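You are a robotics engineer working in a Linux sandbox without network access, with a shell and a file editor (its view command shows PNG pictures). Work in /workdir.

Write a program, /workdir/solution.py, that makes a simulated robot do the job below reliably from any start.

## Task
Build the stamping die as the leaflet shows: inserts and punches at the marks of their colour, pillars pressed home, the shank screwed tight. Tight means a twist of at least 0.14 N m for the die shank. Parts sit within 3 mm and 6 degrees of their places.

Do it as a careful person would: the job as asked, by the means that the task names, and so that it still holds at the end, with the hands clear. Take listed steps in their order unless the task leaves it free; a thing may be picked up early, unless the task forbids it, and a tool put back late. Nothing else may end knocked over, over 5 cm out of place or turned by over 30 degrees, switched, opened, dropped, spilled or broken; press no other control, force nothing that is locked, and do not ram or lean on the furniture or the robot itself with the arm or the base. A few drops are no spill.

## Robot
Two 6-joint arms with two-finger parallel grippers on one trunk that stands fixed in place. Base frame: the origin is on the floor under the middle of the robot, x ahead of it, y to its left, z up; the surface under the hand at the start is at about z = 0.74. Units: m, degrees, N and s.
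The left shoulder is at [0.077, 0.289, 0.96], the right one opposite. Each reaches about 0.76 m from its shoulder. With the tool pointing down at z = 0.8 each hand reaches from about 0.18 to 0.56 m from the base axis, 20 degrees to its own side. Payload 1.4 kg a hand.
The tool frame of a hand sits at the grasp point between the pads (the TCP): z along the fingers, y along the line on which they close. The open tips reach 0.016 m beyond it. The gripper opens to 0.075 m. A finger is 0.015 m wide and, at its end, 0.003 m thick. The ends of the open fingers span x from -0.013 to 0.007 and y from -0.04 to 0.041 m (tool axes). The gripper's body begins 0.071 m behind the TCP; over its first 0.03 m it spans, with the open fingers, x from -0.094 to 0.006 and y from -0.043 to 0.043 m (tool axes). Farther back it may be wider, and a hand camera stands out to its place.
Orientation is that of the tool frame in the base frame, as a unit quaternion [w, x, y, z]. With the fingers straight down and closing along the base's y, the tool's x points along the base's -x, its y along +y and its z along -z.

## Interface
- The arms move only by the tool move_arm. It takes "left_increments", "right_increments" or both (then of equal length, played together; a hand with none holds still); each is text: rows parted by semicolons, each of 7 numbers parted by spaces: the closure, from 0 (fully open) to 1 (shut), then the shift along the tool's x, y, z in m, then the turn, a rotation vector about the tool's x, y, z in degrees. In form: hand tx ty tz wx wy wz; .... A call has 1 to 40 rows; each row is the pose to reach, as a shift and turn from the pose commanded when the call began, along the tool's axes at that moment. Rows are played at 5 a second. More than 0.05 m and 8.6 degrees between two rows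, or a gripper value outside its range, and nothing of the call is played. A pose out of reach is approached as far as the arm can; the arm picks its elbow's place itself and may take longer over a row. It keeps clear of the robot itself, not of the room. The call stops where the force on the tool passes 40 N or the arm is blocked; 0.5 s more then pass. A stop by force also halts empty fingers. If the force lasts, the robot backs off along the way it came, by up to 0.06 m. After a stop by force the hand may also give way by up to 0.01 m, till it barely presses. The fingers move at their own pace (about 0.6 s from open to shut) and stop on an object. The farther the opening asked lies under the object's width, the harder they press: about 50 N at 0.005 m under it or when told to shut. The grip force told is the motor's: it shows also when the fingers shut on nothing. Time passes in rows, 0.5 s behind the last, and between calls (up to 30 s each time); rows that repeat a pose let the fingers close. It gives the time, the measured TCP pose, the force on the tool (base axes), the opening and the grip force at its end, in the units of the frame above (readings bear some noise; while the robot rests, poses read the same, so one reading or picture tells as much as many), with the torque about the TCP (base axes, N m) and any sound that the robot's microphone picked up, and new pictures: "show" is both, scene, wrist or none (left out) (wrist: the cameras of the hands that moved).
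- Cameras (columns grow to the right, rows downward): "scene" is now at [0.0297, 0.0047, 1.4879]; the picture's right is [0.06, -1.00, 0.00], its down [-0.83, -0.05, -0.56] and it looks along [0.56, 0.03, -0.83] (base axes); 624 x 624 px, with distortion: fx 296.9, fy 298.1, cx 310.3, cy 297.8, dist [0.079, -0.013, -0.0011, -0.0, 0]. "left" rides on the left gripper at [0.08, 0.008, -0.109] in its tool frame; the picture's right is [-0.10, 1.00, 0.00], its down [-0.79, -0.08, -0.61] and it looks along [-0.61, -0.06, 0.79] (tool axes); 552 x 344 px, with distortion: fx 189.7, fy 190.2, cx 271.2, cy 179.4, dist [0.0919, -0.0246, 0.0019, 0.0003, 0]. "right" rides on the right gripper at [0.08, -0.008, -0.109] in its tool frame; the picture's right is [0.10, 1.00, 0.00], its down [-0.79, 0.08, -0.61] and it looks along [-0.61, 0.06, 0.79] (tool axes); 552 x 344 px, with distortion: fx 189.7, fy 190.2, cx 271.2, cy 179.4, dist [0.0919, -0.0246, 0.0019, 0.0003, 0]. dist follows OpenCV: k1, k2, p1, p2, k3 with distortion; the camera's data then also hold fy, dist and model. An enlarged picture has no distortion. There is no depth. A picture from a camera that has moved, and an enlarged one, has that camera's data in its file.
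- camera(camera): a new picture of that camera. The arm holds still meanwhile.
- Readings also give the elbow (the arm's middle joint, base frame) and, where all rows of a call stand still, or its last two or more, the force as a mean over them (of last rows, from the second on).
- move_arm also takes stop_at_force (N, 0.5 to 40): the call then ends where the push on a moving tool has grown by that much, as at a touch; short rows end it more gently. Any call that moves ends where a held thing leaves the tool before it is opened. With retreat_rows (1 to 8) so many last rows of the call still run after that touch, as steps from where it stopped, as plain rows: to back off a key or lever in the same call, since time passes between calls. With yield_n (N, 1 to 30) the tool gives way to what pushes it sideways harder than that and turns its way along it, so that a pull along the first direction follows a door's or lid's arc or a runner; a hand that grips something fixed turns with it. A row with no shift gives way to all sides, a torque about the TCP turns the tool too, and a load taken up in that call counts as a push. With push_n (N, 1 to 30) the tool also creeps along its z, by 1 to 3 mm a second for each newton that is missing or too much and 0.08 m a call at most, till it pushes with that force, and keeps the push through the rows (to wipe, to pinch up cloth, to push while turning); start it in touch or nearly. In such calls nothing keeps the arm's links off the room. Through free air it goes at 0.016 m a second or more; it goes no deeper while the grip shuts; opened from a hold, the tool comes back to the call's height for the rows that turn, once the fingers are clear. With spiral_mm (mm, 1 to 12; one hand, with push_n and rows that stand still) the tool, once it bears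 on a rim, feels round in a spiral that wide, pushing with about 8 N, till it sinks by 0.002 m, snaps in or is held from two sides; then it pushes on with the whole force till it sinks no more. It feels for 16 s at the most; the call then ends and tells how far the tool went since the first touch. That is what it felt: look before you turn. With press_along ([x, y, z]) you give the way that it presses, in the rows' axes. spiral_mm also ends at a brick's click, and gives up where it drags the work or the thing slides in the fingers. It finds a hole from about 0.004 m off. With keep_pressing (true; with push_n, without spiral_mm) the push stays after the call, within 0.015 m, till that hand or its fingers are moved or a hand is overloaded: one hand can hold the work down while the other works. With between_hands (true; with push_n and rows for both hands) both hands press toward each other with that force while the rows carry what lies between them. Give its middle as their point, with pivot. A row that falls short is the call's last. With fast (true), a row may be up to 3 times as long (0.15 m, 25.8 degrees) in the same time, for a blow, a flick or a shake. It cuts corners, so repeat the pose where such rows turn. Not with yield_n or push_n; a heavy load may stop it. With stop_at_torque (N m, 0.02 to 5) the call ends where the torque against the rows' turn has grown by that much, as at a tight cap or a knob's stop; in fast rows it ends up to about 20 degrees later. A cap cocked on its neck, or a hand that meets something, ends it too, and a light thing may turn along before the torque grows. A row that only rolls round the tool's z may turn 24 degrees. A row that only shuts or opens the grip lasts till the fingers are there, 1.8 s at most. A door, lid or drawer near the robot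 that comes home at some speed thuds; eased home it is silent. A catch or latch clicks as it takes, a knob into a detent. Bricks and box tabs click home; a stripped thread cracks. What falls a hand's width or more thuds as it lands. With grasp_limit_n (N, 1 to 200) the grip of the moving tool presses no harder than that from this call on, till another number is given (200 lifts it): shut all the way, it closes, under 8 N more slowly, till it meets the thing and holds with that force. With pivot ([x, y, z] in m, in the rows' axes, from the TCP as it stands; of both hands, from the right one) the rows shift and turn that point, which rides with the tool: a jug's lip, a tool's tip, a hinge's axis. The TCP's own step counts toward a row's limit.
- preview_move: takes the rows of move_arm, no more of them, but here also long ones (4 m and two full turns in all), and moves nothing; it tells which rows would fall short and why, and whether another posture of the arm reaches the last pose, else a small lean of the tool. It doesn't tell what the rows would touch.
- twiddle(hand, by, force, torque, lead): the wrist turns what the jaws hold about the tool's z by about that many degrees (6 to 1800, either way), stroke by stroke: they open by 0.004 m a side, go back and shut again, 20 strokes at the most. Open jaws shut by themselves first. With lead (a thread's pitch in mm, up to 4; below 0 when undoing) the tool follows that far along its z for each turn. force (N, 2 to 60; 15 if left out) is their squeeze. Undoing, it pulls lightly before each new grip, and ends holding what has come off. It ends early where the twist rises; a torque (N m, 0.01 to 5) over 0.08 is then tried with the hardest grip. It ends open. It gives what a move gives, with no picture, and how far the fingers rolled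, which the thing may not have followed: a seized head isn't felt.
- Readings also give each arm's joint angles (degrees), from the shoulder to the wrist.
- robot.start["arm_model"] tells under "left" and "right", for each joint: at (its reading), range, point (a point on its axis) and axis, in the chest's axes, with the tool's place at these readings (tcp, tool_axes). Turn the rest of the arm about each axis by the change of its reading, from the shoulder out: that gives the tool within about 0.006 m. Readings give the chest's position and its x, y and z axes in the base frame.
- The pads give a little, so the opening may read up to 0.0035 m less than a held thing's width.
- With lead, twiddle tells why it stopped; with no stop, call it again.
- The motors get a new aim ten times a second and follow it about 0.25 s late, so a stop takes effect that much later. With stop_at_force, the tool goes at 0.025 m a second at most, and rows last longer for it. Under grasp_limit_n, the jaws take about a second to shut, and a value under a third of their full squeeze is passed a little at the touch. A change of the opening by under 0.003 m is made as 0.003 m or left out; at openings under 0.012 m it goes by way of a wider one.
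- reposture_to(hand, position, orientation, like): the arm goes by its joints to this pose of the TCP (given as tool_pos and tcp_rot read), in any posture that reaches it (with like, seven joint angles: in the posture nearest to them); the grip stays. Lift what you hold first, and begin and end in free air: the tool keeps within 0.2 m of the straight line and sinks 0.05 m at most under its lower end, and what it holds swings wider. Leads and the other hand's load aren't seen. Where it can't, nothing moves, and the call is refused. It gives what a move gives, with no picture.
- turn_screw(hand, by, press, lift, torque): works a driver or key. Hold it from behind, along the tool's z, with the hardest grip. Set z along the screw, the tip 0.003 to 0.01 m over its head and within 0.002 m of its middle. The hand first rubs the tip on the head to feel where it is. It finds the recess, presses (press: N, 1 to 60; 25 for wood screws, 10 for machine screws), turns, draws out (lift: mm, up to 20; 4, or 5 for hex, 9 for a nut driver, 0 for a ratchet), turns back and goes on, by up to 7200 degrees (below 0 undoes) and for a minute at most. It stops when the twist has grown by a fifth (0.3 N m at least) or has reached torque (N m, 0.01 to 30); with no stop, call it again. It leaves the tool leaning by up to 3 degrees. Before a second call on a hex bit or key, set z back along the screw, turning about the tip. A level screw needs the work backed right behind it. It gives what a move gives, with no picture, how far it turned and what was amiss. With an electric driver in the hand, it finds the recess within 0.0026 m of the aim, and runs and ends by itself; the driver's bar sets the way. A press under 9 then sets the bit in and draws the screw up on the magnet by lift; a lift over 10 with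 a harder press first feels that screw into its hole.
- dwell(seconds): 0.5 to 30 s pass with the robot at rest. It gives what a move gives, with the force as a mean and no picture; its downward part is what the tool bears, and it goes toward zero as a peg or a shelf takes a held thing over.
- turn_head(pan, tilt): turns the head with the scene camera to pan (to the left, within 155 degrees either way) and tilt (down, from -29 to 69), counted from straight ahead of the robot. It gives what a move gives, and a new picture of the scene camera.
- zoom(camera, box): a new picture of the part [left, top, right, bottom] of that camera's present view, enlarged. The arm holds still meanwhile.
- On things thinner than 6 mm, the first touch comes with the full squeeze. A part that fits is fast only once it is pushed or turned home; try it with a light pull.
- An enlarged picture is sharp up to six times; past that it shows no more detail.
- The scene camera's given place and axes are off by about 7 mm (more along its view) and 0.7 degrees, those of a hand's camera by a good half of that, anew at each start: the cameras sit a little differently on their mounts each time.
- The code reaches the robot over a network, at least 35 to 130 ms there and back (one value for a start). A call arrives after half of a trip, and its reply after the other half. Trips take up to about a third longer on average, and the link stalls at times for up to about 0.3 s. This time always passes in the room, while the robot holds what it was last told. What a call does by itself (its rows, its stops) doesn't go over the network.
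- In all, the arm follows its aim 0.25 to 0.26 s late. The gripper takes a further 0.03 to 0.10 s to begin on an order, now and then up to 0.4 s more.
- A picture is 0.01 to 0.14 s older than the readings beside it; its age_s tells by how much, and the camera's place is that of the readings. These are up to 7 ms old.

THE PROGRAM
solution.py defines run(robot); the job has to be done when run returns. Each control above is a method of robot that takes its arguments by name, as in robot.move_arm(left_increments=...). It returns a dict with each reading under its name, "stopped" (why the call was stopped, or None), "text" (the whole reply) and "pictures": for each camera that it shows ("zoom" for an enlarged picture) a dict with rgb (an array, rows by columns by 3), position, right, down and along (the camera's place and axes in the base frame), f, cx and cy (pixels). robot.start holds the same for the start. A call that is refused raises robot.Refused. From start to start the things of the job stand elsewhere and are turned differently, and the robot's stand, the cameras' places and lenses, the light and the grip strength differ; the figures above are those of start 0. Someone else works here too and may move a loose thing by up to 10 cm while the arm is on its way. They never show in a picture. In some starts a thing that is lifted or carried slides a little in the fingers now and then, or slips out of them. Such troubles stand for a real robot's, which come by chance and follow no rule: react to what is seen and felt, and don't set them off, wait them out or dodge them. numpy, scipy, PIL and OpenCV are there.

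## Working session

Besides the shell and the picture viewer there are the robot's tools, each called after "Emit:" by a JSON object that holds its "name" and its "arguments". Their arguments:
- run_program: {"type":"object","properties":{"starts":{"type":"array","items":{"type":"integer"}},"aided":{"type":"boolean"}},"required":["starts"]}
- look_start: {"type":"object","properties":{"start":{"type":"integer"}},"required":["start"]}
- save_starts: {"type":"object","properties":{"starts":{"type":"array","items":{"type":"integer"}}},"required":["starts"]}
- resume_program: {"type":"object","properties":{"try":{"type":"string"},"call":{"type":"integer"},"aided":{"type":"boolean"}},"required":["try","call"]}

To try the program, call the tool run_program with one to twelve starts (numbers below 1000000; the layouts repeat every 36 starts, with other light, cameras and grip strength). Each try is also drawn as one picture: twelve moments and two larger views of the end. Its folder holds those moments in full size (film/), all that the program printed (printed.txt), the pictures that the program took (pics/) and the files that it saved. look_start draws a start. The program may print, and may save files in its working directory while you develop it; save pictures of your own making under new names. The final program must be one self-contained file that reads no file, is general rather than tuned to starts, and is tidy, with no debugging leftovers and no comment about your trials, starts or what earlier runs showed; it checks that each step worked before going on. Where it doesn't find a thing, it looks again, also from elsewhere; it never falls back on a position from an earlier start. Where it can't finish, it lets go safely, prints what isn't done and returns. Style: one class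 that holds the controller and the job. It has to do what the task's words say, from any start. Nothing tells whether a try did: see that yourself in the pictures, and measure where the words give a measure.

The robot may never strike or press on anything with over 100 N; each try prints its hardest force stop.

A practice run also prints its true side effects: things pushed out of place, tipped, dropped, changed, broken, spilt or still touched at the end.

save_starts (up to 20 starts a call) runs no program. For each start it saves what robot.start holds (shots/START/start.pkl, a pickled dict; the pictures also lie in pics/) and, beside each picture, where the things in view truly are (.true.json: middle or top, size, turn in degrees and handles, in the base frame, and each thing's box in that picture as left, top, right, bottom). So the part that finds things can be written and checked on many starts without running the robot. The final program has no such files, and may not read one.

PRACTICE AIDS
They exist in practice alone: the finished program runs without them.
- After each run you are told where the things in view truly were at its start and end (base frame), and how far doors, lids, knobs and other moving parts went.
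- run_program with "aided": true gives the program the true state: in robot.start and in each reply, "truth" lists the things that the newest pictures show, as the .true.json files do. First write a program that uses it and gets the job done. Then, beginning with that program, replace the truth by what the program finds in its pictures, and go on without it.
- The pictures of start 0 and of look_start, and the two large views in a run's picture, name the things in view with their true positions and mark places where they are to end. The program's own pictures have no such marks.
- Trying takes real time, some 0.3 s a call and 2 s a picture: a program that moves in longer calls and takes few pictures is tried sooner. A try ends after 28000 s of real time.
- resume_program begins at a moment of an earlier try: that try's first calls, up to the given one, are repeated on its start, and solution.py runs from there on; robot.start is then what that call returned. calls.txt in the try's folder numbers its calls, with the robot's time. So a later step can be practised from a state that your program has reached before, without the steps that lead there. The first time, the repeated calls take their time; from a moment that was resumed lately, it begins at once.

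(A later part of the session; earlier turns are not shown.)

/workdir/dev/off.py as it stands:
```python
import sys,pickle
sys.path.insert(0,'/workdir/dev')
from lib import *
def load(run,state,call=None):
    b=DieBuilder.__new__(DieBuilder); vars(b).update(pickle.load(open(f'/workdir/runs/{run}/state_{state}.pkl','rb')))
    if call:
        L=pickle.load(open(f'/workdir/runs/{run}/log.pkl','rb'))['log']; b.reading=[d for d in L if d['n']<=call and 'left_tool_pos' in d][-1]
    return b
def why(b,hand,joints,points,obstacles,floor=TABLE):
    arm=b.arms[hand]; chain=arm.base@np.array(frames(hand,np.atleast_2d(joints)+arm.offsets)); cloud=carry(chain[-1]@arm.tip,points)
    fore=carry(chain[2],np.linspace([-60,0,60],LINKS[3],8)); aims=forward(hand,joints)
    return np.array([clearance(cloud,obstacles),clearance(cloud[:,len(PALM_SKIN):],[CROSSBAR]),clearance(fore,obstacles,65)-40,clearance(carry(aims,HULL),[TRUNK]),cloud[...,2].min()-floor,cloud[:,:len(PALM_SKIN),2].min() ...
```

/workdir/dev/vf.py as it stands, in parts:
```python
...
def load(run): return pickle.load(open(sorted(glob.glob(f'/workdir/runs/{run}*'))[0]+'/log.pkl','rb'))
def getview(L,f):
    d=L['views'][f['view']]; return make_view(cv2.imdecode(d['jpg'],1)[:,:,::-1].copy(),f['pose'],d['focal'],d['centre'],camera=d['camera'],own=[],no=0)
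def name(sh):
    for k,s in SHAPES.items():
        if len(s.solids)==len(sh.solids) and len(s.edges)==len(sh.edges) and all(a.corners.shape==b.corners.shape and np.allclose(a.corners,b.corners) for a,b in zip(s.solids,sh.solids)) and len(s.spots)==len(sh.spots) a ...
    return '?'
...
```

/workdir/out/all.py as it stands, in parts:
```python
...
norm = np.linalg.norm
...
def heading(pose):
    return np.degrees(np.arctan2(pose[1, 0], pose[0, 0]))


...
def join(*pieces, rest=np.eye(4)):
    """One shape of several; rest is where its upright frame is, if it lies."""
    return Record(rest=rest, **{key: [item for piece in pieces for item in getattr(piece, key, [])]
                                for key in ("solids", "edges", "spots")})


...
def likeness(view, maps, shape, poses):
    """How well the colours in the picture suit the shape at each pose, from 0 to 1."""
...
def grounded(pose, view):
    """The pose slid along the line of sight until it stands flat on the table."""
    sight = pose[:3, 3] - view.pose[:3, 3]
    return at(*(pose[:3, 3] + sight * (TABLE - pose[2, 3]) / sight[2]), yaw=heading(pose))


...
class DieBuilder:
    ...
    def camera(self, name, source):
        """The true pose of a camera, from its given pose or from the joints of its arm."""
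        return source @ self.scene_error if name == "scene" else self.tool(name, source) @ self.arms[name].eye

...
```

View /workdir/out/m.png

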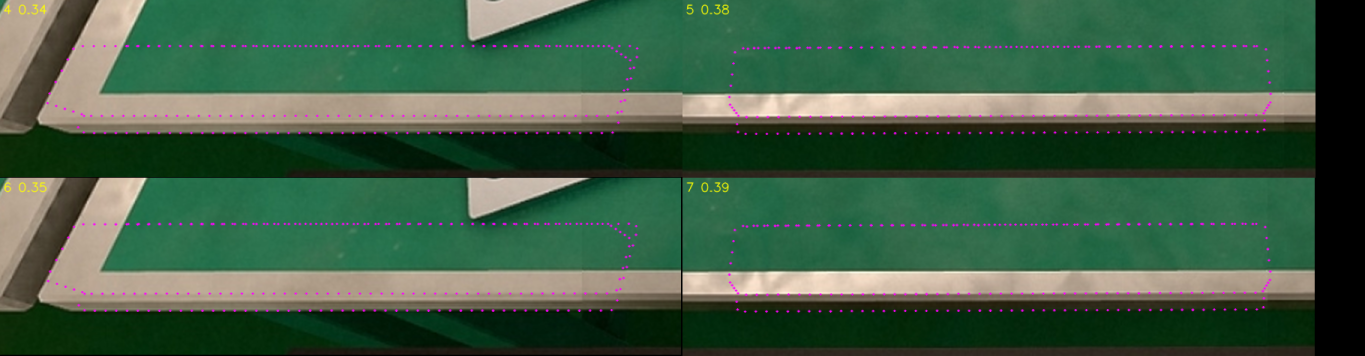

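```bash
cd /workdir/dev; cat > wb.py <<'E'
from vf import *
seen={}
for d in sorted(glob.glob('/workdir/runs/0*_start*')):
    s=int(d.split('start')[-1])
    if s in seen or not os.path.exists(d+'/pics/000_scene.png'): continue
    seen[s]=1; out=[]
    for c in('scene','left','right'):
        im=cv2.imread(d+f'/pics/000_{c}.png')[:,:,::-1].astype(np.float32); im=cv2.GaussianBlur(im,(0,0),.7)
        h,sa,v=cv2.split(cv2.cvtColor(im,cv2.COLOR_RGB2HSV))
        g=(np.abs(h-160)<26)&(sa>.35)&(v>50); m=np.median(im[g],0)
        w=(sa<.33)&(v>m[1])&(v<245); wm=np.median(im[w],0) if w.sum()>200 else np.full(3,np.nan)
        out.append(f"{m.round()} {(m/m[1])[::2].round(2)} w{(wm/wm[1])[::2].round(2)} {w.mean():.2f}")
    print(s,' | '.join(out))
E
python3 wb.py | cut -c1-200; python3 vf.py 051_start88 l 193 212
```

```text
1 [29. 77. 46.] [0.38 0.6 ] w[1.02 0.93] 0.33 | [ 52. 128. 102.] [0.4 0.8] w[1.01 0.95] 0.15 | [ 42. 111.  89.] [0.38 0.8 ] w[1.   0.97] 0.19
0 [ 33. 111.  87.] [0.29 0.78] w[1.   0.94] 0.32 | [ 44. 129.  99.] [0.34 0.77] w[1.   0.94] 0.18 | [ 51. 148. 115.] [0.34 0.78] w[0.99 0.94] 0.16
3 [34. 89. 70.] [0.38 0.79] w[1.05 0.96] 0.34 | [ 45. 114.  93.] [0.4  0.82] w[1.03 0.96] 0.15 | [ 48. 120.  93.] [0.4  0.78] w[1.08 0.94] 0.19
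2 [39. 99. 68.] [0.4  0.69] w[0.96 0.99] 0.29 | [ 42. 126. 103.] [0.33 0.82] w[0.97 0.99] 0.15 | [ 46. 138. 115.] [0.33 0.83] w[0.95 0.97] 0.17
4 [ 68. 149. 109.] [0.46 0.73] w[1.09 0.87] 0.27 | [ 67. 147. 112.] [0.45 0.77] w[1.05 0.91] 0.13 | [ 55. 130.  94.] [0.43 0.73] w[1.06 0.88] 0.17
5 [ 57. 142. 112.] [0.4  0.78] w[1.02 0.93] 0.32 | [ 57. 136. 103.] [0.42 0.76] w[1.04 0.93] 0.20 | [ 63. 152. 117.] [0.41 0.77] w[1.03 0.91] 0.20
6 [35. 90. 69.] [0.39 0.77] w[1.04 0.92] 0.33 | [ 45. 114.  90.] [0.39 0.79] w[1.01 0.94] 0.18 | [ 44. 131. 110.] [0.34 0.84] w[0.91 1.  ] 0.16
7 [20. 73. 47.] [0.27 0.65] w[0.95 0.99] 0.39 | [ 38. 121.  99.] [0.31 0.82] w[1.   0.97] 0.15 | [ 34. 120. 101.] [0.29 0.84] w[0.96 1.01] 0.19
8 [26. 75. 56.] [0.34 0.75] w[1.   1.01] 0.33 | [ 37. 113.  99.] [0.33 0.88] w[0.96 1.03] 0.19 | [ 48. 137. 120.] [0.35 0.87] w[0.99 1.02] 0.18
11 [ 36. 105.  82.] [0.34 0.79] w[1.01 0.96] 0.32 | [ 48. 123.  98.] [0.39 0.8 ] w[1.02 0.95] 0.12 | [ 47. 123.  97.] [0.38 0.79] w[1.04 0.94] 0.23
17 [22. 70. 47.] [0.32 0.67] w[1.02 0.93] 0.36 | [ 40. 115.  94.] [0.35 0.82] w[0.95 0.98] 0.12 | [ 42. 117.  91.] [0.36 0.77] w[1.02 0.94] 0.23
12 [40. 85. 59.] [0.47 0.69] w[0.98 0.99] 0.35 | [ 79. 169. 138.] [0.46 0.81] w[1.   0.95] 0.10 | [ 65. 147. 116.] [0.44 0.79] w[1.02 0.94] 0.14
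9 [ 55. 108.  84.] [0.51 0.78] w[0.99 0.94] 0.27 | [ 76. 167. 136.] [0.46 0.81] w[0.97 0.95] 0.12 | [ 72. 155. 124.] [0.46 0.8 ] w[1.   0.94] 0.20
36 [27. 76. 44.] [0.35 0.58] w[1.   0.95] 0.32 | [ 58. 145. 116.] [0.4 0.8] w[0.99 0.96] 0.16 | [ 50. 136. 109.] [0.37 0.81] w[0.98 0.96] 0.21
37 [29. 70. 50.] [0.41 0.72] w[0.99 1.  ] 0.38 | [ 37. 114.  90.] [0.33 0.79] w[1.   0.98] 0.16 | [ 36. 111.  92.] [0.32 0.83] w[1.02 1.  ] 0.22
39 [ 44. 109.  90.] [0.41 0.82] w[1.   0.97] 0.31 | [ 59. 133. 110.] [0.45 0.83] w[0.99 0.96] 0.16 | [ 58. 135. 110.] [0.43 0.82] w[1.01 0.96] 0.20
41 [ 42. 111.  86.] [0.38 0.77] w[1.03 0.93] 0.32 | [ 56. 142. 114.] [0.4  0.81] w[0.98 0.96] 0.14 | [ 41. 114.  90.] [0.36 0.79] w[1.01 0.95] 0.22
40 [ 54. 130. 103.] [0.42 0.79] w[1.03 0.94] 0.29 | [ 68. 153. 119.] [0.45 0.78] w[1.04 0.92] 0.14 | [ 62. 147. 119.] [0.42 0.81] w[1.   0.96] 0.13
43 [27. 78. 44.] [0.34 0.56] w[1.03 0.93] 0.37 | [ 55. 133. 102.] [0.41 0.77] w[1.03 0.91] 0.18 | [ 39. 104.  81.] [0.38 0.78] w[1.01 0.93] 0.20
44 [ 44. 116.  88.] [0.38 0.76] w[1.04 0.92] 0.28 | [ 52. 134. 105.] [0.39 0.78] w[1.03 0.93] 0.19 | [ 44. 124. 101.] [0.35 0.81] w[0.98 0.98] 0.26
46 [ 34. 106.  81.] [0.32 0.77] w[1.02 0.93] 0.35 | [ 50. 132. 104.] [0.37 0.79] w[1.   0.94] 0.15 | [ 43. 124.  95.] [0.35 0.77] w[1.03 0.94] 0.19
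47 [ 50. 105.  70.] [0.48 0.67] w[0.99 0.95] 0.30 | [ 65. 149. 122.] [0.44 0.82] w[0.99 0.97] 0.14 | [ 62. 143. 116.] [0.43 0.81] w[1.02 0.94] 0.14
48 [ 38. 100.  75.] [0.39 0.75] w[1.09 0.91] 0.34 | [ 56. 141. 116.] [0.4  0.83] w[0.97 0.99] 0.13 | [ 46. 125. 100.] [0.37 0.8 ] w[0.98 0.96] 0.15
38 [28. 79. 45.] [0.36 0.57] w[1.04 0.94] 0.30 | [ 34. 102.  76.] [0.34 0.75] w[1.06 0.93] 0.16 | [ 36. 116.  92.] [0.31 0.8 ] w[1.   0.96] 0.16
42 [ 56. 134. 112.] [0.41 0.83] w[1.02 0.98] 0.33 | [ 71. 161. 138.] [0.44 0.86] w[0.99 1.01] 0.13 | [ 51. 130. 112.] [0.39 0.86] w[1.   1.01] 0.24
45 [ 52. 131. 105.] [0.39 0.8 ] w[1.04 0.96] 0.30 | [ 57. 131. 106.] [0.44 0.81] w[1.04 0.96] 0.15 | [ 52. 134. 108.] [0.39 0.81] w[0.98 0.96] 0.22
49 [26. 76. 52.] [0.34 0.68] w[0.96 1.03] 0.36 | [ 47. 128. 107.] [0.37 0.84] w[0.99 1.  ] 0.19 | [ 41. 122. 102.] [0.33 0.84] w[0.98 1.  ] 0.23
50 [ 53. 141. 108.] [0.38 0.77] w[1.   0.92] 0.24 | [ 54. 140. 113.] [0.39 0.81] w[0.95 0.97] 0.15 | [ 49. 124.  95.] [0.39 0.77] w[1.01 0.94] 0.16
51 [29. 77. 53.] [0.38 0.69] w[0.99 1.  ] 0.36 | [ 44. 118.  99.] [0.38 0.84] w[1.01 1.01] 0.19 | [ 45. 122. 104.] [0.37 0.85] w[0.99 1.01] 0.17
52 [ 43. 125. 100.] [0.34 0.79] w[1.   0.96] 0.31 | [ 53. 133. 105.] [0.4  0.79] w[1.01 0.96] 0.14 | [ 48. 130. 103.] [0.37 0.79] w[1.01 0.95] 0.22
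53 [ 44. 119.  94.] [0.37 0.79] w[1.05 0.95] 0.32 | [ 49. 126. 103.] [0.39 0.82] w[0.99 0.98] 0.16 | [ 51. 134. 109.] [0.38 0.81] w[0.99 0.97] 0.21
72 [51. 99. 68.] [0.51 0.68] w[1.01 0.96] 0.37 | [ 69. 156. 124.] [0.44 0.79] w[1.02 0.95] 0.15 | [ 70. 165. 133.] [0.43 0.8 ] w[1.03 0.95] 0.12
73 [ 39. 110.  87.] [0.36 0.79] w[1.06 0.96] 0.31 | [ 44. 112.  89.] [0.39 0.79] w[1.07 0.94] 0.21 | [ 53. 138. 112.] [0.38 0.81] w[1.03 0.97] 0.17
74 [38. 94. 61.] [0.4  0.65] w[0.98 0.97] 0.30 | [ 34. 106.  88.] [0.32 0.83] w[0.96 1.01] 0.14 | [ 35. 105.  85.] [0.33 0.82] w[0.98 0.97] 0.17
75 [ 76. 169. 123.] [0.45 0.72] w[1.07 0.86] 0.20 | [ 62. 136.  96.] [0.46 0.7 ] w[1.09 0.84] 0.20 | [ 69. 153. 109.] [0.45 0.71] w[1.06 0.85] 0.16
76 [ 49. 125.  93.] [0.39 0.74] w[1.06 0.9 ] 0.24 | [ 43. 111.  83.] [0.39 0.75] w[1.05 0.91] 0.17 | [ 41. 109.  83.] [0.38 0.76] w[1.05 0.93] 0.23
77 [ 63. 150. 118.] [0.42 0.78] w[0.99 0.93] 0.30 | [ 64. 142. 110.] [0.45 0.77] w[1.02 0.93] 0.21 | [ 72. 166. 131.] [0.43 0.79] w[1.   0.92] 0.13
78 [ 51. 103.  73.] [0.5  0.71] w[1.01 0.96] 0.28 | [ 51. 122.  98.] [0.42 0.8 ] w[1.02 0.95] 0.18 | [ 59. 144. 120.] [0.41 0.83] w[1.   0.98] 0.13
79 [27. 78. 47.] [0.34 0.61] w[0.99 0.96] 0.36 | [ 43. 115.  90.] [0.38 0.78] w[1.03 0.93] 0.19 | [ 59. 148. 121.] [0.4  0.82] w[1.04 0.97] 0.17
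80 [41. 88. 62.] [0.47 0.71] w[0.97 0.96] 0.28 | [ 57. 137. 111.] [0.42 0.81] w[0.99 0.95] 0.20 | [ 53. 128. 105.] [0.41 0.82] w[1.01 0.98] 0.22
81 [ 43. 119.  91.] [0.36 0.76] w[1.04 0.92] 0.29 | [ 50. 129.  96.] [0.38 0.74] w[1.04 0.9 ] 0.16 | [ 42. 121.  92.] [0.35 0.76] w[0.98 0.93] 0.21
82 [ 43. 120.  94.] [0.36 0.78] w[1.04 0.94] 0.30 | [ 46. 127. 101.] [0.36 0.79] w[1.01 0.96] 0.21 | [ 43. 125.  99.] [0.35 0.79] w[1.02 0.95] 0.21
83 [29. 80. 55.] [0.36 0.69] w[0.95 1.  ] 0.36 | [ 60. 146. 122.] [0.41 0.83] w[0.95 0.98] 0.12 | [ 73. 175. 145.] [0.42 0.83] w[0.96 0.96] 0.09
108 [30. 81. 57.] [0.37 0.71] w[1.   0.95] 0.40 | [ 47. 120.  94.] [0.39 0.78] w[1.01 0.95] 0.19 | [ 39. 116.  94.] [0.33 0.81] w[0.94 0.98] 0.20
109 [36. 76. 54.] [0.47 0.72] w[1.   0.98] 0.33 | [ 62. 148. 126.] [0.42 0.85] w[0.98 1.  ] 0.15 | [ 55. 136. 115.] [0.4  0.84] w[0.98 1.01] 0.20
84 [34. 80. 52.] [0.42 0.65] w[1.02 0.99] 0.34 | [ 54. 134. 109.] [0.4  0.81] w[0.99 0.97] 0.16 | [ 56. 137. 114.] [0.41 0.83] w[1.   0.99] 0.13
85 [33. 81. 50.] [0.41 0.62] w[0.98 0.96] 0.32 | [ 47. 123.  99.] [0.38 0.81] w[0.99 0.97] 0.18 | [ 46. 127. 102.] [0.36 0.8 ] w[0.99 0.95] 0.21
86 [21. 65. 40.] [0.33 0.61] w[1.02 0.95] 0.39 | [ 42. 117.  90.] [0.36 0.77] w[1.04 0.94] 0.16 | [30. 90. 67.] [0.33 0.75] w[1.11 0.91] 0.17
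87 [ 51. 125.  87.] [0.41 0.7 ] w[1.1  0.85] 0.27 | [ 69. 165. 117.] [0.42 0.71] w[1.04 0.88] 0.13 | [ 59. 144. 104.] [0.41 0.72] w[1.03 0.87] 0.14
88 [ 39. 115.  91.] [0.34 0.79] w[1.06 0.96] 0.28 | [ 41. 118.  98.] [0.34 0.83] w[0.98 1.01] 0.15 | [ 42. 118.  91.] [0.36 0.76] w[1.03 0.92] 0.22
89 [45. 94. 64.] [0.48 0.68] w[1.03 0.96] 0.36 | [ 48. 125. 106.] [0.38 0.84] w[0.99 1.01] 0.15 | [ 67. 154. 125.] [0.43 0.82] w[1.05 0.97] 0.12
193 call 62 right match red insert 1 0.19 [-2.75 -7.85  2.95  0.06 -0.01  0.69]
194 call 62 right match red insert 1 0.9 [-0.84 -0.47 -0.65  0.14  0.09 -5.15]
195 call 62 right match red insert 1 0.89 [ 1.06  0.26 -0.43 -0.12 -0.09 -7.47]
196 call 62 right match red insert 1 0.89 [-0.99 -0.14 -0.76  0.15  0.09  2.94]
197 call 62 right match red insert 1 0.36 [-3.27  0.12 -0.68  0.01 -0.04  0.8 ]
198 call 68 scene review shoe 1 0.95 [-0.9  -1.27 -3.67  0.03 -0.11 -0.  ]
199 call 68 scene match stripper 1 0.82 [-0.23  0.25  0.42 -0.03 -0.08  0.01]
200 call 68 scene match top plate 1 0.83 [ 0.47 -0.57 -1.03  0.18 -0.08  0.  ]
201 call 68 scene match holder 1 0.74 [ 0.88  1.5  -1.7  -0.26  0.46  0.  ]
202 call 68 scene match guide 1 0.78 [ 1.29  1.9  -5.08  0.63  0.54 -0.01]
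203 call 68 scene match guide 1 0.63 [ 0.04 -0.24 -0.27 -0.06 -0.02  0.04]
204 call 68 scene match spring 1 0.92 [ 0.23 -0.24 -0.94  0.04  0.04  0.09]
205 call 68 scene match spring 1 0.92 [ 0.09  0.03 -0.16  0.16 -0.2  -0.02]
206 call 68 scene match bush 1 0.71 [ 0.22 -0.24 -0.45  0.04 -0.03  0.09]
207 call 68 scene match bush 1 0.71 [ 0.61 -0.31 -0.69 -0.06  0.09  0.08]
208 call 68 scene match yellow insert 1 0.88 [ 0.03  0.06  0.06 -0.1  -0.07  0.21]
209 call 68 scene match blue insert 1 0.72 [ 0.3   0.15  0.5  -0.05 -0.04  0.31]
210 call 68 scene match grey insert 1 0.84 [-0.07 -0.19 -0.43  0.03 -0.02  0.03]
211 call 71 right match red insert 1 0.94 [ 4.79 10.23 -1.65  0.05  0.13  0.23]
```

```bash
cd /workdir/dev; python3 vf.py 051_start88 193 194 211 211r; python3 - <<'E'
from vf import *
L=load('051_start88')
for i,f in enumerate(L['fits']):
    if name(f['bodies'][0][0])=='red insert' and i<300:
        p=f['move']@f['bodies'][0][1]; v=getview(L,f); print(i,v.camera,f['bodies'][0][1][:3,3].round(),heading(f['bodies'][0][1]).round(),'->',p[:3,3].round(),heading(p).round(),round(f['support'],2),round(likeness(v,v.colours,SHAPES['red insert'],p),2))
E
grep -i -A3 "insert" /workdir/runs/051_start88/printed.txt | head -20
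```

```text
40 scene [ 466. -213.  740.] 135.0 -> [ 466. -213.  740.] 134.0 0.75 0.92
41 scene [ 466. -213.  740.] -46.0 -> [ 466. -213.  739.] -46.0 0.74 0.92
42 scene [ 466. -213.  740.] 133.0 -> [ 466. -213.  740.] 134.0 0.76 0.92
160 scene [ 461. -202.  740.] 133.0 -> [ 461. -202.  739.] 134.0 0.76 0.92
161 scene [ 461. -202.  740.] 132.0 -> [ 461. -202.  739.] 133.0 0.76 0.92
162 scene [ 461. -201.  740.] -41.0 -> [ 460. -202.  740.] -44.0 0.73 0.94
189 scene [ 460. -202.  740.] 134.0 -> [ 460. -202.  740.] 134.0 0.76 0.91
193 right [ 460. -202.  740.] 134.0 -> [ 468. -198.  743.] 135.0 0.19 0.19
194 right [ 490. -209.  740.] 140.0 -> [ 491. -209.  739.] 135.0 0.9 0.9
195 right [ 490. -209.  740.] -37.0 -> [ 491. -209.  740.] -45.0 0.89 0.9
196 right [ 490. -209.  740.] 132.0 -> [ 491. -209.  739.] 135.0 0.89 0.9
197 right [ 487. -206.  740.] 45.0 -> [ 485. -208.  739.] 46.0 0.36 0.53
211 right [ 491. -209.  739.] 135.0 -> [ 480. -213.  738.] 136.0 0.94 0.87
212 right [ 481. -214.  740.] 135.0 -> [ 480. -213.  738.] 136.0 0.94 0.87
213 right [ 481. -214.  740.] -45.0 -> [ 480. -213.  738.] -44.0 0.93 0.87
214 right [ 480. -213.  740.] 118.0 -> [ 480. -213.  738.] 135.0 0.94 0.87
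240 right [ 480. -213.  738.] 136.0 -> [ 488. -210.  741.] 135.0 0.43 0.39
241 right [ 491. -206.  740.] 140.0 -> [ 492. -206.  740.] 135.0 0.92 0.9
242 right [ 493. -206.  740.] -25.0 -> [ 492. -206.  740.] -45.0 0.91 0.9
243 right [ 485. -207.  740.] 50.0 -> [ 486. -205.  740.] 46.0 0.37 0.47
269 right [ 492. -206.  740.] 135.0 -> [ 480. -212.  738.] 135.0 0.84 0.87
270 right [ 480. -213.  740.] 133.0 -> [ 480. -212.  738.] 135.0 0.84 0.87
271 right [ 480. -213.  740.] -47.0 -> [ 480. -212.  738.] -45.0 0.83 0.87
272 right [ 481. -214.  740.] 133.0 -> [ 480. -212.  738.] 135.0 0.83 0.87
298 right [ 480. -212.  738.] 135.0 -> [ 487. -208.  742.] 135.0 0.4 0.39
299 right [ 493. -205.  740.] -38.0 -> [ 493. -205.  741.] -45.0 0.92 0.91
Not done: red insert, yellow insert, blue insert, grey insert, guide, guide, pillar, pillar, stripper, spring, spring, bush, bush, holder, red punch, yellow punch, blue punch, grey punch, top plate, shank, tightening the shank
[164 t427 f521] real 355 cpu 82
```

View /workdir/out/m.png

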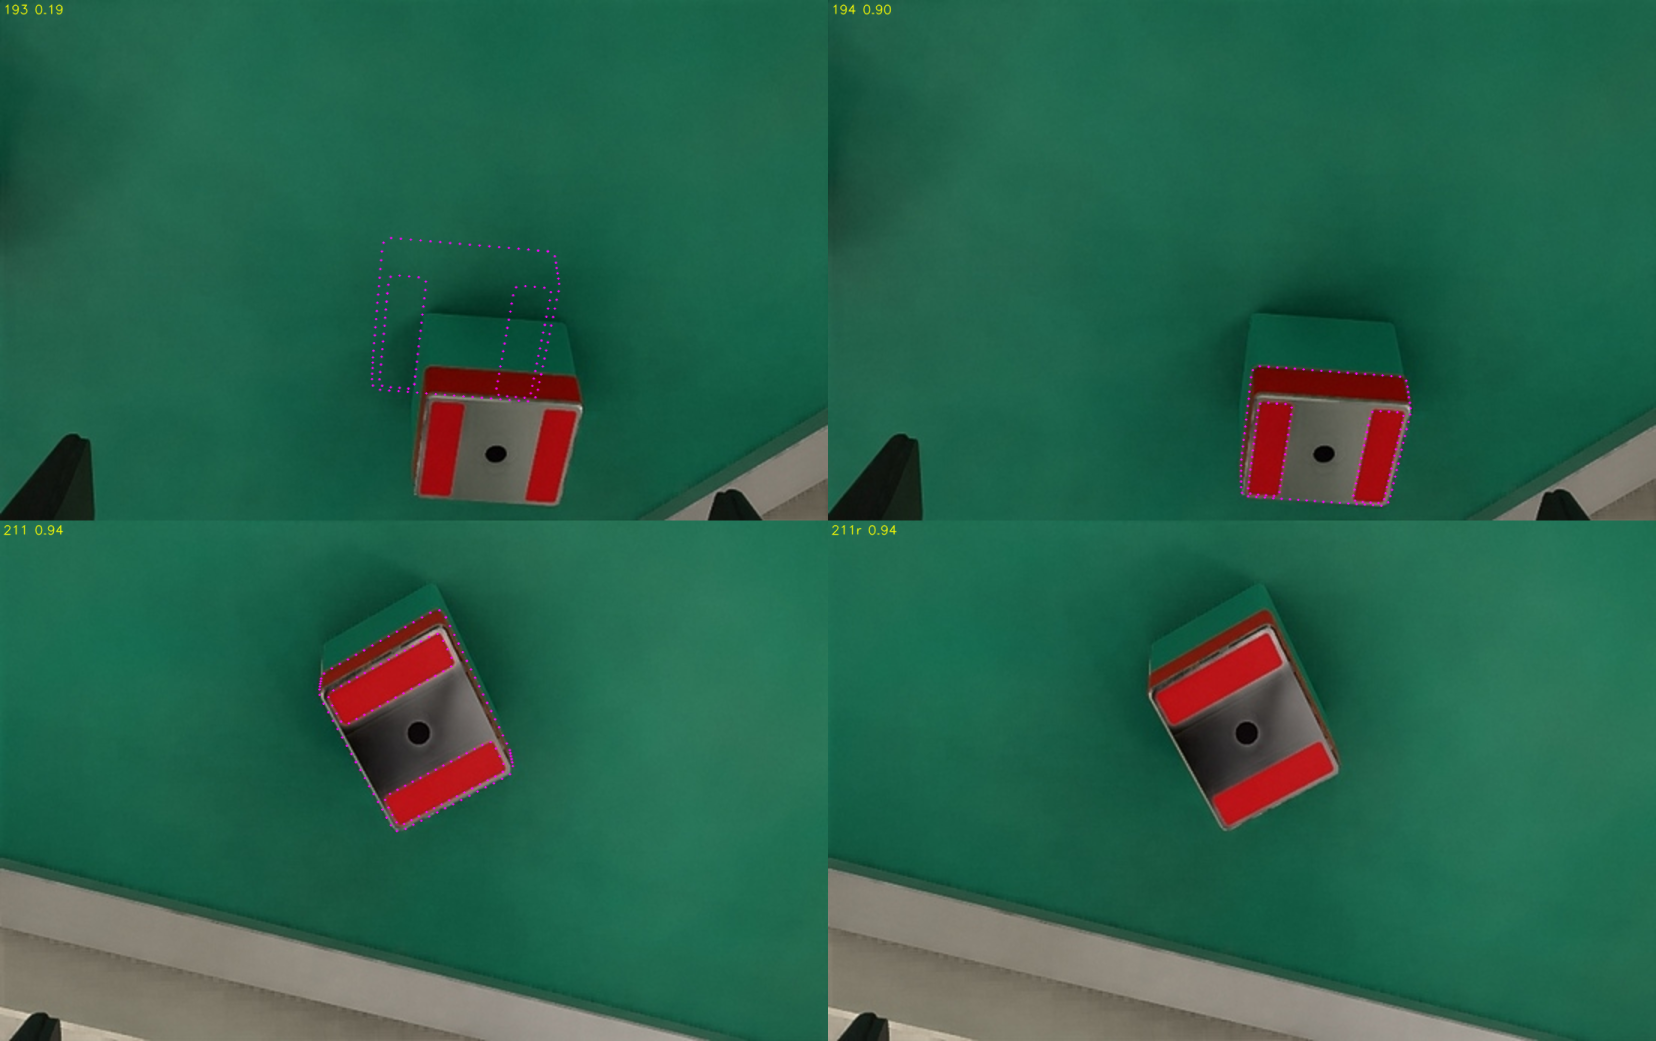

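```bash
cd /workdir; ALL=1 dev/tg 051_start88 0 40 260; cat dev/trace.py | cut -c1-220; cd dev; python3 vf.py 051_start88 l 50 130 | grep -v scene | cut -c1-130
```

```text
[3 t10 f0] travel [ 0.4 -0.6 3. ] 
[4 t14 f0] travel [-0.1 0.3 -1.8] 
[7 t14 f56] overlook [] ['pillar', 'pillar', 'red punch', 'yellow punch', 'blue punch', 'grey punch', 'shank']
[9 t36 f68] travel [ 1.7 -1.3 -1.7] 
[12 t42 f74] travel [-1. -0.3 0.6] 
[15 t51 f78] travel [-0.1 1.6 -1.5] 
[17 t56 f83] travel [-1.9 -1. 0.9] 
[19 t60 f86] travel [-1.4 2.7 -1.3] 
[21 t66 f89] travel [ 2. 1.2 -1. ] 
[23 t78 f99] travel [-1.3 1.4 0.6] 
[26 t85 f105] travel [-1.4 1. 0.3] 
[29 t94 f108] travel [ 0.2 -1.8 -2.3] 
[32 t105 f113] travel [ 1.4 -0.9 0.6] 
[34 t110 f118] travel [-0.4 1. 0.9] 
[37 t118 f119] travel [ 1.3 -0.1 -0.6] 
[40 t118 f175] overlook [] ['pillar', 'pillar', 'red punch', 'yellow punch', 'blue punch', 'grey punch', 'shank']
[40 t118 f175] read_marks 1.0 {'red': -39, 'yellow': -13, 'blue': 13, 'grey': 39}
[40 t118 f175] seek [] 0
[40 t118 f175] == STEP survey True fail 0
[40 t118 f175] shoe_way [391. 88.] [340. 10.] 1.15 []
def _g(b,r,F,h,goal,pace=8,force=None,free=True): return (' ',b.miss(h,goal).round(1),'' if free else 'C',round(b.tool(h)[2,3]-740,1))
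traced('glide',_g)
traced('lean',lambda b,r,F,h,f:(f,b.tool(h)[:3,3].round(1),b.reading[h+'_contact_force']))
traced('take',lambda b,r,F,p,**k:r and (p.kind,r.hand,'cost',r.cost,'tilt',round(np.degrees(np.arccos(-r.grip[2,2]))),'open',r.opening))
traced('find_closely',lambda b,r,F,h,p:(p.kind,p.pose[:3,3].round(1),[round(f['support'],2) for f in F]))
traced('landing',lambda b,r,F,h,*a,**k:(b.arms[h].held.kind,(r@b.arms[h].grip)[:3,3].round(),b.joints_for(h,r).round()))
traced('turn_over',lambda b,r,F,p:(p.kind,r))
traced('check_ground',lambda *a:None)
traced('grasp',lambda b,r,F,p,pl:(p.kind,'w',b.width(pl.hand)))
traced('see_grip',lambda b,r,F,*a,**k:fs(F))
traced('travel',lambda b,r,F,h,g:(' ',b.miss(h,g).round(1),''))
traced('see_die',lambda b,r,F,*a,**k:fs(F))
traced('enter',lambda b,r,F,h,g,ht:(b.arms[h].held.kind,h,None if r is None else (inv(g)@r)[:3,3].round(1)))
traced('seated',lambda b,r,F,h,p,pr:(p.kind,r,*fs(F[1:])))
traced('shoe_way',lambda b,r,F:(b.shoe.pose[:2,3].round(),r.target[:2,3].round(),r.cost,[p.kind for p in r.blocking]))
traced('plan_pickup',lambda b,r,F,p:(p.kind,'twist_for',r and vector_of(r.twist)[3:].round()) if not r or abs(vector_of(r.twist)).max()>1 else None)
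traced('shove',lambda b,r,F,p:(p.kind,None if p.pose is None else p.pose[:2,3].round()))
traced('put_away',lambda b,r,F,h:(h,))
for _n in('play','mount','pick_up'): traced(_n,lambda *a,**k:None)
def _press(b,r,F,h,g):
    arm=b.arms[h]; p=arm.held; o=[p.kind,r,repr(b.heard),-arm.force[2],b.miss(h,g,arm.grip[:3,3]).round(1)]
    if G.diag:
        sh=SHAPES[p.kind]; v=b.look_at_die(h,(sh,b.tool(h)@arm.grip)); T=b.tool(h,v.source)
        f=_align(v,[body(q) for q in b.assembly()],[(sh,T@arm.grip)]+v.own,b.shoe.pose@at(z=40),(2.5,2.5,2.5,.6,.6,.5))
        seat=f.move@b.shoe.pose@p.seat; ah=unit(T[:3,0]*[1,1,0]); e=(T@arm.grip-seat)[:3,3]
        o+=['DIAG',h,np.array([e@ah,e@np.cross(UP,ah),e[2]]).round(1),'rot',vector_of(inv(seat)@T@arm.grip)[3:].round(1),round(f.support,2)]
    return o
G.diag=True
traced('press',_press)
traced('read_marks',lambda b,r,F,v:(r,b.stations))
traced('overlook',lambda b,r,F:([p.kind for p in b.parts if p.pose is None],[p.kind for p in b.parts if p.state=='racked']))
traced('review',lambda b,r,F:([p.kind for p in b.parts if p.pose is None],[(p.kind,p.pose[:2,3].round()) for p in b.parts if p.pose is not None and p.kind in FALLS],*fs(F[:1]),len(F)))
traced('seek',lambda b,r,F,ps:([p.kind for p in ps if p.pose is None],len(F)))
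traced('turn_shank',lambda b,r,F,h,s,p,l:(len(p),np.round(l[-14:],2)))
traced('free_hands',lambda b,r,F:())
traced('regain',lambda b,r,F,h:(h,b.arms[h].lost))
_att=DieBuilder.attempt
def _attempt(b,step,*a):
    r=_att(b,step,*a); tr('== STEP',step.__name__,*a,r,'fail',b.failures); checkpoint(); return r
DieBuilder.attempt=_attempt
for _n in ('fit_part','survey','bring_shoe','tighten','free_hands','review'):
    def _w(f):
        def g(b,*a,**k):
            try: return f(b,*a,**k)
            except ValueError as e:
                if not hasattr(e,'told'): e.told=1; traceback.print_exc(file=sys.stdout)
                raise
        g.__name__=_n; return g
    setattr(DieBuilder,_n,_w(getattr(DieBuilder,_n)))
G.diag=False
# ---- injected drops (dev only): G.drops = {name: where}; where in 'on' (over another thing), 'edge', 'any'
G.drops={}; G.rng=np.random.default_rng(int(time.time()*1000)%2**31)
_follow=DieBuilder.follow
def _dropping(b,hand,path,force=None,free=True):
    arm=b.arms[hand]; p=arm.held
    if p and p.name in G.drops and sys._getframe(1).f_code.co_name=='travel' and not b.failures and len(path)>3:
        P=b.tool(hand,path)@arm.grip; obs=b.obstacles(); pts=skin(SHAPES[p.kind],8)
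        def gap(pose):
            c=carry(pose,pts); c[:,2]=TABLE+5
            return clearance(c,obs,30)
        g=np.array([gap(q) for q in P]); g[norm(P[:,:2,3]-P[0,:2,3],axis=1)<10]=30
        want=G.drops[p.name]; ok=np.flatnonzero(g<{'on':-2,'edge':12,'any':31}[want])
        if want=='edge': ok=ok[g[ok]>-2]
        if len(ok):
            k=G.rng.choice(ok); del G.drops[p.name]
            _follow(b,hand,path[:k+1],force,free); b.set_opening(hand,min(arm.span+14,OPEN)); b.set_opening(hand,0)
            tr('DROP',p.name,want,P[k,:3,3].round(),'die',carry(inv(b.shoe.pose),P[k:k+1,:3,3])[0].round()); G.dropped=p.name
            raise Trouble('injected drop')
    return _follow(b,hand,path,force,free)
DieBuilder.follow=_dropping
def _true(name):
    key={'red':'pilot','yellow':'slot','blue':'form','grey':'parting'}; w=name.split(); w[0]=key.get(w[0],w[0]); name={'holder':'punch plate'}.get(name,' '.join(w))
    return [(np.round(np.array(t['centre'])*1000),t['tilt'],t['n']) for k,T in G.truth.items() if name in k for t in T]
traced('hunt',lambda b,r,F,p:(p.kind,p.state,None if p.pose is None else p.pose[:3,3].round(),len(F),'true',_true(p.name)))
_hunt=DieBuilder.hunt
def _h(b,p): checkpoint(); return _hunt(b,p)
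DieBuilder.hunt=_h

_pf=DieBuilder.fallen_fits
def _p(b,V,p,place):
    F=sorted(_pf(b,V,p,place),key=lambda f:-f.merit)
    for f in F[:2]: tr('PROP',f.state,f.kind,corners_of([(SHAPES[f.kind],f.pose)]).mean(0).round(),'tilt',round(np.degrees(np.arccos(f.pose[2,2]))),round(f.merit,2),[round(float(x.support),2) for x in f.fits],np.round(f.
    return F
DieBuilder.fallen_fits=_p
import builtins
def _print(*a,**k):
    if not (a and str(a[0]).startswith('Trouble')): builtins.print(*a,**k)
    else: G.troubles=getattr(G,'troubles',0)+1; tr('TROUBLE',a[0][9:])
lib.print=_print
traced('leads',lambda b,r,F,p:(p.name,np.round(r).tolist()))
68 call 10 left learn_eye ? 1 0.93 [-3.35 -4.57 -6.15 -0.2   0.04  0.45]
69 call 11 left match shoe 1 0.87 [-18.37  11.79   1.44  -0.64   3.51   6.18]
70 call 11 left match shoe 1 0.86 [ 1.15  0.06  1.49 -0.36  3.63  0.09]
71 call 11 left match shoe 1 0.86 [ 0.84 -0.26  1.46 -0.41  3.58 -0.21]
72 call 11 left match shoe 1 0.86 [ 1.08  0.06  1.45 -0.37  3.59  0.04]
73 call 11 left match shoe 1 0.86 [ 1.26 -0.31  1.49 -0.31  3.6  -0.62]
74 call 13 left match shoe 1 0.75 [-2.16 -1.12  0.79  0.13  0.45 -0.07]
75 call 13 left match shoe 1 0.75 [ 2.17  0.62  0.69  0.18  0.49 -0.19]
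76 call 13 left match shoe 1 0.75 [ 0.61 -0.38  0.72  0.18  0.47 -1.2 ]
77 call 13 left match shoe 1 0.75 [ 1.85  0.73  0.7   0.19  0.49 -0.4 ]
78 call 16 left match shoe 1 0.85 [ 1.25 -0.33  0.2  -0.21 -0.07  0.4 ]
79 call 16 left match shoe 1 0.85 [-1.94  0.35  0.14 -0.26 -0.01 -0.54]
80 call 16 left match shoe 1 0.85 [-1.54 -0.25  0.15 -0.25  0.   -0.02]
81 call 16 left match shoe 1 0.85 [ 0.29 -0.32  0.18 -0.25 -0.04 -0.97]
82 call 16 left match shoe 1 0.85 [-0.52  0.22  0.16 -0.22 -0.01 -0.68]
83 call 18 left match top plate 1 0.84 [-0.36 -1.36  0.54 -0.4   0.23 -0.1 ]
84 call 18 left match top plate 1 0.84 [-1.64  1.94  0.51 -0.41  0.22 -0.73]
85 call 18 left match top plate 1 0.84 [-2.08  1.49  0.52 -0.41  0.23 -0.42]
86 call 20 left match stripper 1 0.94 [-1.64  1.78 -0.48  0.06  0.45  0.11]
87 call 20 left match stripper 1 0.94 [ 0.89 -0.26 -0.46  0.07  0.44  0.28]
88 call 20 left match stripper 1 0.94 [ 1.38  0.35 -0.48  0.06  0.44 -1.17]
99 call 24 right learn_eye ? 1 0.94 [ 1.74 -1.89  0.83 -0.1  -0.13 -0.14]
100 call 25 right match shoe 1 0.61 [ 5.31 -1.54  5.19  0.94  1.25  1.84]
101 call 25 right match shoe 1 0.88 [ 0.13  4.43  5.94  1.08  1.3  -0.52]
102 call 25 right match shoe 1 0.88 [-0.19  5.14  5.95  1.07  1.31 -0.59]
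103 call 25 right match shoe 1 0.88 [ 0.32  4.68  5.97  1.12  1.3  -1.28]
104 call 25 right match shoe 1 0.88 [-0.11  4.27  5.94  1.08  1.33  0.03]
105 call 27 right match shoe 1 0.73 [-0.74 -1.72  0.37 -0.    0.6  -0.26]
106 call 27 right match shoe 1 0.73 [-1.32 -0.08  0.37  0.01  0.6   0.83]
107 call 27 right match shoe 1 0.73 [ 0.1   0.58  0.37 -0.01  0.61  0.58]
108 call 30 right match shoe 1 0.81 [ 0.52 -2.04  0.43 -0.12 -0.51  0.38]
109 call 30 right match shoe 1 0.81 [-0.75 -0.07  0.42 -0.12 -0.53  0.76]
110 call 30 right match shoe 1 0.81 [-1.68 -0.21  0.4  -0.15 -0.51  0.67]
111 call 30 right match shoe 1 0.81 [-2.03  0.77  0.39 -0.15 -0.51 -0.69]
112 call 30 right match shoe 1 0.81 [-2.72  0.52  0.39 -0.13 -0.51  0.63]
113 call 33 right match blue insert 1 0.12 [ 1.13  9.61 17.25 -0.25  0.    0.58]
114 call 33 right match blue insert 1 0.48 [  9.55  -1.77 -16.35   0.17   0.35   2.2 ]
115 call 33 right match blue insert 1 0.47 [ 0.94 13.27 -7.69 -0.58  0.21  6.84]
116 call 33 right match blue insert 1 0.9 [-4.   16.39 -1.74 -0.65  0.26  7.51]
117 call 33 right match blue insert 1 0.45 [-4.11 16.43 -3.12 -0.08  0.07  5.79]
118 call 35 right match blue insert 1 0.04 [ 0.12 -0.1   0.53  0.01  0.01  0.04]
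```

```bash
cd /workdir; cp -r src out/src_ctx13a; cd dev; cat ed.py lib.py; cat > res.py <<'E'
from off import *
import glob
for d in sorted(glob.glob('/workdir/runs/0[45]*_start*')):
    S=sorted(int(s.split('_')[-1][:-4]) for s in glob.glob(d+'/state_*'))
    if not S or S[0]>70: continue
    try: b=load(d.split('/')[-1],S[0])
    except Exception as e: continue
    if not b.sightings: continue
    P={}
    for s in b.sightings: P.setdefault(s.part,[]).append((s.camera,b.camera(s.camera,s.source)@s.seen,s))
    sp=[];sc=[]
    for k,v in P.items():
        H=[p[:3,3] for c,p,_ in v if c!='scene']; 
        if len(H)>1: sp.append(np.ptp(H,axis=0).max())
        for c,p,s in v:
            if c=='scene':
                g=grounded(p,Record(pose=b.camera(c,s.source))); sc.append(min(norm((q.pose-g)[:3,3]) for q in b.parts if q.pose is not None))
                sp+= [norm(g[:3,3]-h) for h in H]
    print(d.split('/')[-1],len(b.sightings),'spread %.1f'%max(sp),'scene %.1f'%max(sc),end=' | ')
E
python3 res.py
```

```text
def sub(f,a,b):
    f='/workdir/src/'+[n for n in __import__('os').listdir('/workdir/src') if n.startswith(f+'_')][0]
    s=open(f).read(); assert s.count(a)==1,(f,s.count(a),a); open(f,'w').write(s.replace(a,b))
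def cut(f,a,z,b):
    f='/workdir/src/'+[n for n in __import__('os').listdir('/workdir/src') if n.startswith(f+'_')][0]
    s=open(f).read(); i=s.index(a); j=s.index(z,i) if z else len(s); open(f,'w').write(s[:i]+b+s[j:])
"""dev: load the src pieces into one namespace + drawing helpers"""
import glob,json,pickle,time,sys
exec(compile(''.join(open(f).read() for f in sorted(glob.glob('/workdir/src/[a-z]_*.py'))),'/workdir/out/all.py','exec'))
open('/workdir/out/all.py','w').write(''.join(open(f).read() for f in sorted(glob.glob('/workdir/src/[a-z]_*.py'))))
np.set_printoptions(precision=2,suppress=True,linewidth=190)
def loadview(path,pose=None):
    p=json.load(open(path+'.json')); rgb=cv2.imread(path+'.png')[:,:,::-1].copy()
    T=np.eye(4); u,s,v=np.linalg.svd(np.array([p['right'],p['down'],p['along']]).T); T[:3,:3]=u@v; T[:3,3]=np.array(p['position'])*1000
    return make_view(rgb,T if pose is None else pose,p['f'],(p['cx'],p['cy']),raw=p,own=[])
def draw(view,bodies,others=(),im=None,col=(255,0,255),k=2):
    if im is None: im=cv2.resize(view.rgb,None,fx=k,fy=k,interpolation=cv2.INTER_CUBIC)
    try: e=visible_edges(view,bodies,list(others))
    except ValueError: return im
    for u,v in (project(view,e[:,:3])+.5)*k-.5: cv2.circle(im,(int(round(u*4)),int(round(v*4))),4,col,-1,cv2.LINE_AA,2)
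    return im
def crop(im,view,bodies,k=2,m=25):
    P=np.vstack([project(view,carry(p,s.corners)) for sh,p in bodies for s in sh.solids])*k
    a=np.maximum(P.min(0)-m,0).astype(int); b=(P.max(0)+m).astype(int); return im[a[1]:b[1],a[0]:b[0]]
def sheet(ims,cols,name='m',scale=1):
    h=max(i.shape[0] for i in ims); w=max(i.shape[1] for i in ims)
    M=np.zeros((h*((len(ims)+cols-1)//cols),w*cols,3),np.uint8)
    for k,i in enumerate(ims): M[k//cols*h:k//cols*h+i.shape[0],k%cols*w:k%cols*w+i.shape[1]]=i
    if scale!=1: M=cv2.resize(M,None,fx=scale,fy=scale,interpolation=cv2.INTER_AREA)
    cv2.imwrite(f'/workdir/out/{name}.png',np.ascontiguousarray(M[:,:,::-1]))
def label(im,t):
    im=np.ascontiguousarray(im); cv2.putText(im,t,(4,18),0,.55,(255,255,0),1,cv2.LINE_AA); return im
def rectify(view,P,w,h,res=10,step=5):
    xs=(np.arange(int(w*res))+.5)/res-w/2; ys=h/2-(np.arange(int(h*res))+.5)/res
    X,Y=np.meshgrid(xs,ys); uv=project(view,carry(P,np.stack([X,Y,X*0],-1).reshape(-1,3))).reshape(*X.shape,2).astype(np.float32)
    im=cv2.remap(view.rgb,uv,None,cv2.INTER_CUBIC)
    for x in range(-int(w/2//step)*step,int(w/2)+1,step):
        for y in range(-int(h/2//step)*step,int(h/2)+1,step):
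            cv2.drawMarker(im,(int((x+w/2)*res),int((h/2-y)*res)),(255,0,255) if x*y==0 else (255,255,0),0,5)
    return im
044_start17 15 spread 2.4 scene 0.3 | 044_start2 15 spread 1.5 scene 1.1 | 044_start36 15 spread 1.4 scene 0.2 | 044_start37 15 spread 1.1 scene 0.2 | 044_start39 15 spread 1.5 scene 0.2 | 044_start4 15 spread 1.7 scene 0.2 | 044_start41 15 spread 1.5 scene 0.2 | 044_start9 15 spread 1.4 scene 0.2 | 045_start17 15 spread 1.7 scene 0.1 | 045_start2 14 spread 1.5 scene 99.2 | 045_start37 15 spread 1.2 scene 0.3 | 045_start40 15 spread 1.7 scene 0.2 | 045_start43 15 spread 1.8 scene 0.2 | 045_start44 15 spread 2.0 scene 0.2 | 045_start46 15 spread 2.5 scene 1.2 | 045_start47 15 spread 2.2 scene 0.3 | 047_start38 15 spread 1.6 scene 0.2 | 047_start42 15 spread 1.5 scene 0.1 | 047_start43 15 spread 1.9 scene 0.3 | 047_start45 15 spread 1.7 scene 0.2 | 047_start49 15 spread 1.4 scene 0.3 | 047_start50 15 spread 2.1 scene 0.2 | 047_start51 15 spread 22.8 scene 0.1 | 047_start52 15 spread 2.1 scene 0.2 | 047_start53 15 spread 4.1 scene 0.3 | 048_start38 4 spread 0.1 scene 0.3 | 048_start40 14 spread 1.8 scene 70.0 | 048_start41 15 spread 1.2 scene 0.3 | 048_start44 15 spread 1.1 scene 0.2 | 048_start46 15 spread 2.4 scene 1.1 | 048_start47 15 spread 2.5 scene 0.2 | 048_start49 15 spread 1.7 scene 0.4 | 048_start53 15 spread 2.7 scene 0.2 | 049_start72 15 spread 1.6 scene 0.2 | 049_start73 15 spread 1.8 scene 0.3 | 049_start74 15 spread 1.7 scene 0.2 | 049_start75 15 spread 1.1 scene 0.3 | 049_start76 15 spread 1.6 scene 0.3 | 049_start77 15 spread 1.4 scene 0.2 | 050_start78 15 spread 1.4 scene 0.2 | 050_start79 15 spread 1.4 scene 0.5 | 050_start80 15 spread 2.0 scene 0.3 | 050_start81 15 spread 2.7 scene 0.4 | 050_start82 15 spread 1.8 scene 0.2 | 050_start83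 15 spread 3.5 scene 1.6 | 051_start108 15 spread 1.4 scene 0.3 | 051_start109 15 spread 1.7 scene 0.3 | 051_start84 15 spread 2.0 scene 0.3 | 051_start85 15 spread 1.3 scene 0.3 | 051_start86 15 spread 1.7 scene 0.2 | 051_start88 14 spread 3.6 scene 77.2 | 051_start89 15 spread 2.7 scene 0.2 | 
```

Emit:
{"name": "save_starts", "arguments": {"starts": [110,111,112,113,114,115,116,117,118,119,120,121,122,123,124,125,144,145,146,147]}}

```text
shots/110: start.pkl, pics/000_scene.true.json, pics/000_right.true.json, pics/000_left.true.json
shots/111: start.pkl, pics/000_scene.true.json, pics/000_right.true.json, pics/000_left.true.json
shots/112: start.pkl, pics/000_scene.true.json, pics/000_right.true.json, pics/000_left.true.json
shots/113: start.pkl, pics/000_scene.true.json, pics/000_right.true.json, pics/000_left.true.json
shots/114: start.pkl, pics/000_scene.true.json, pics/000_right.true.json, pics/000_left.true.json
shots/115: start.pkl, pics/000_scene.true.json, pics/000_right.true.json, pics/000_left.true.json
shots/116: start.pkl, pics/000_scene.true.json, pics/000_right.true.json, pics/000_left.true.json
shots/117: start.pkl, pics/000_scene.true.json, pics/000_right.true.json, pics/000_left.true.json
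shots/118: start.pkl, pics/000_scene.true.json, pics/000_right.true.json, pics/000_left.true.json
shots/119: start.pkl, pics/000_scene.true.json, pics/000_right.true.json, pics/000_left.true.json
shots/120: start.pkl, pics/000_scene.true.json, pics/000_right.true.json, pics/000_left.true.json
shots/121: start.pkl, pics/000_scene.true.json, pics/000_right.true.json, pics/000_left.true.json
shots/122: start.pkl, pics/000_scene.true.json, pics/000_right.true.json, pics/000_left.true.json
shots/123: start.pkl, pics/000_scene.true.json, pics/000_right.true.json, pics/000_left.true.json
shots/124: start.pkl, pics/000_scene.true.json, pics/000_right.true.json, pics/000_left.true.json
shots/125: start.pkl, pics/000_scene.true.json, pics/000_right.true.json, pics/000_left.true.json
shots/144: start.pkl, pics/000_scene.true.json, pics/000_right.true.json, pics/000_left.true.json
shots/145: start.pkl, pics/000_scene.true.json, pics/000_right.true.json, pics/000_left.true.json
shots/146: start.pkl, pics/000_scene.true.json, pics/000_right.true.json, pics/000_left.true.json
shots/147: start.pkl, pics/000_scene.true.json, pics/000_right.true.json, pics/000_left.true.json
```

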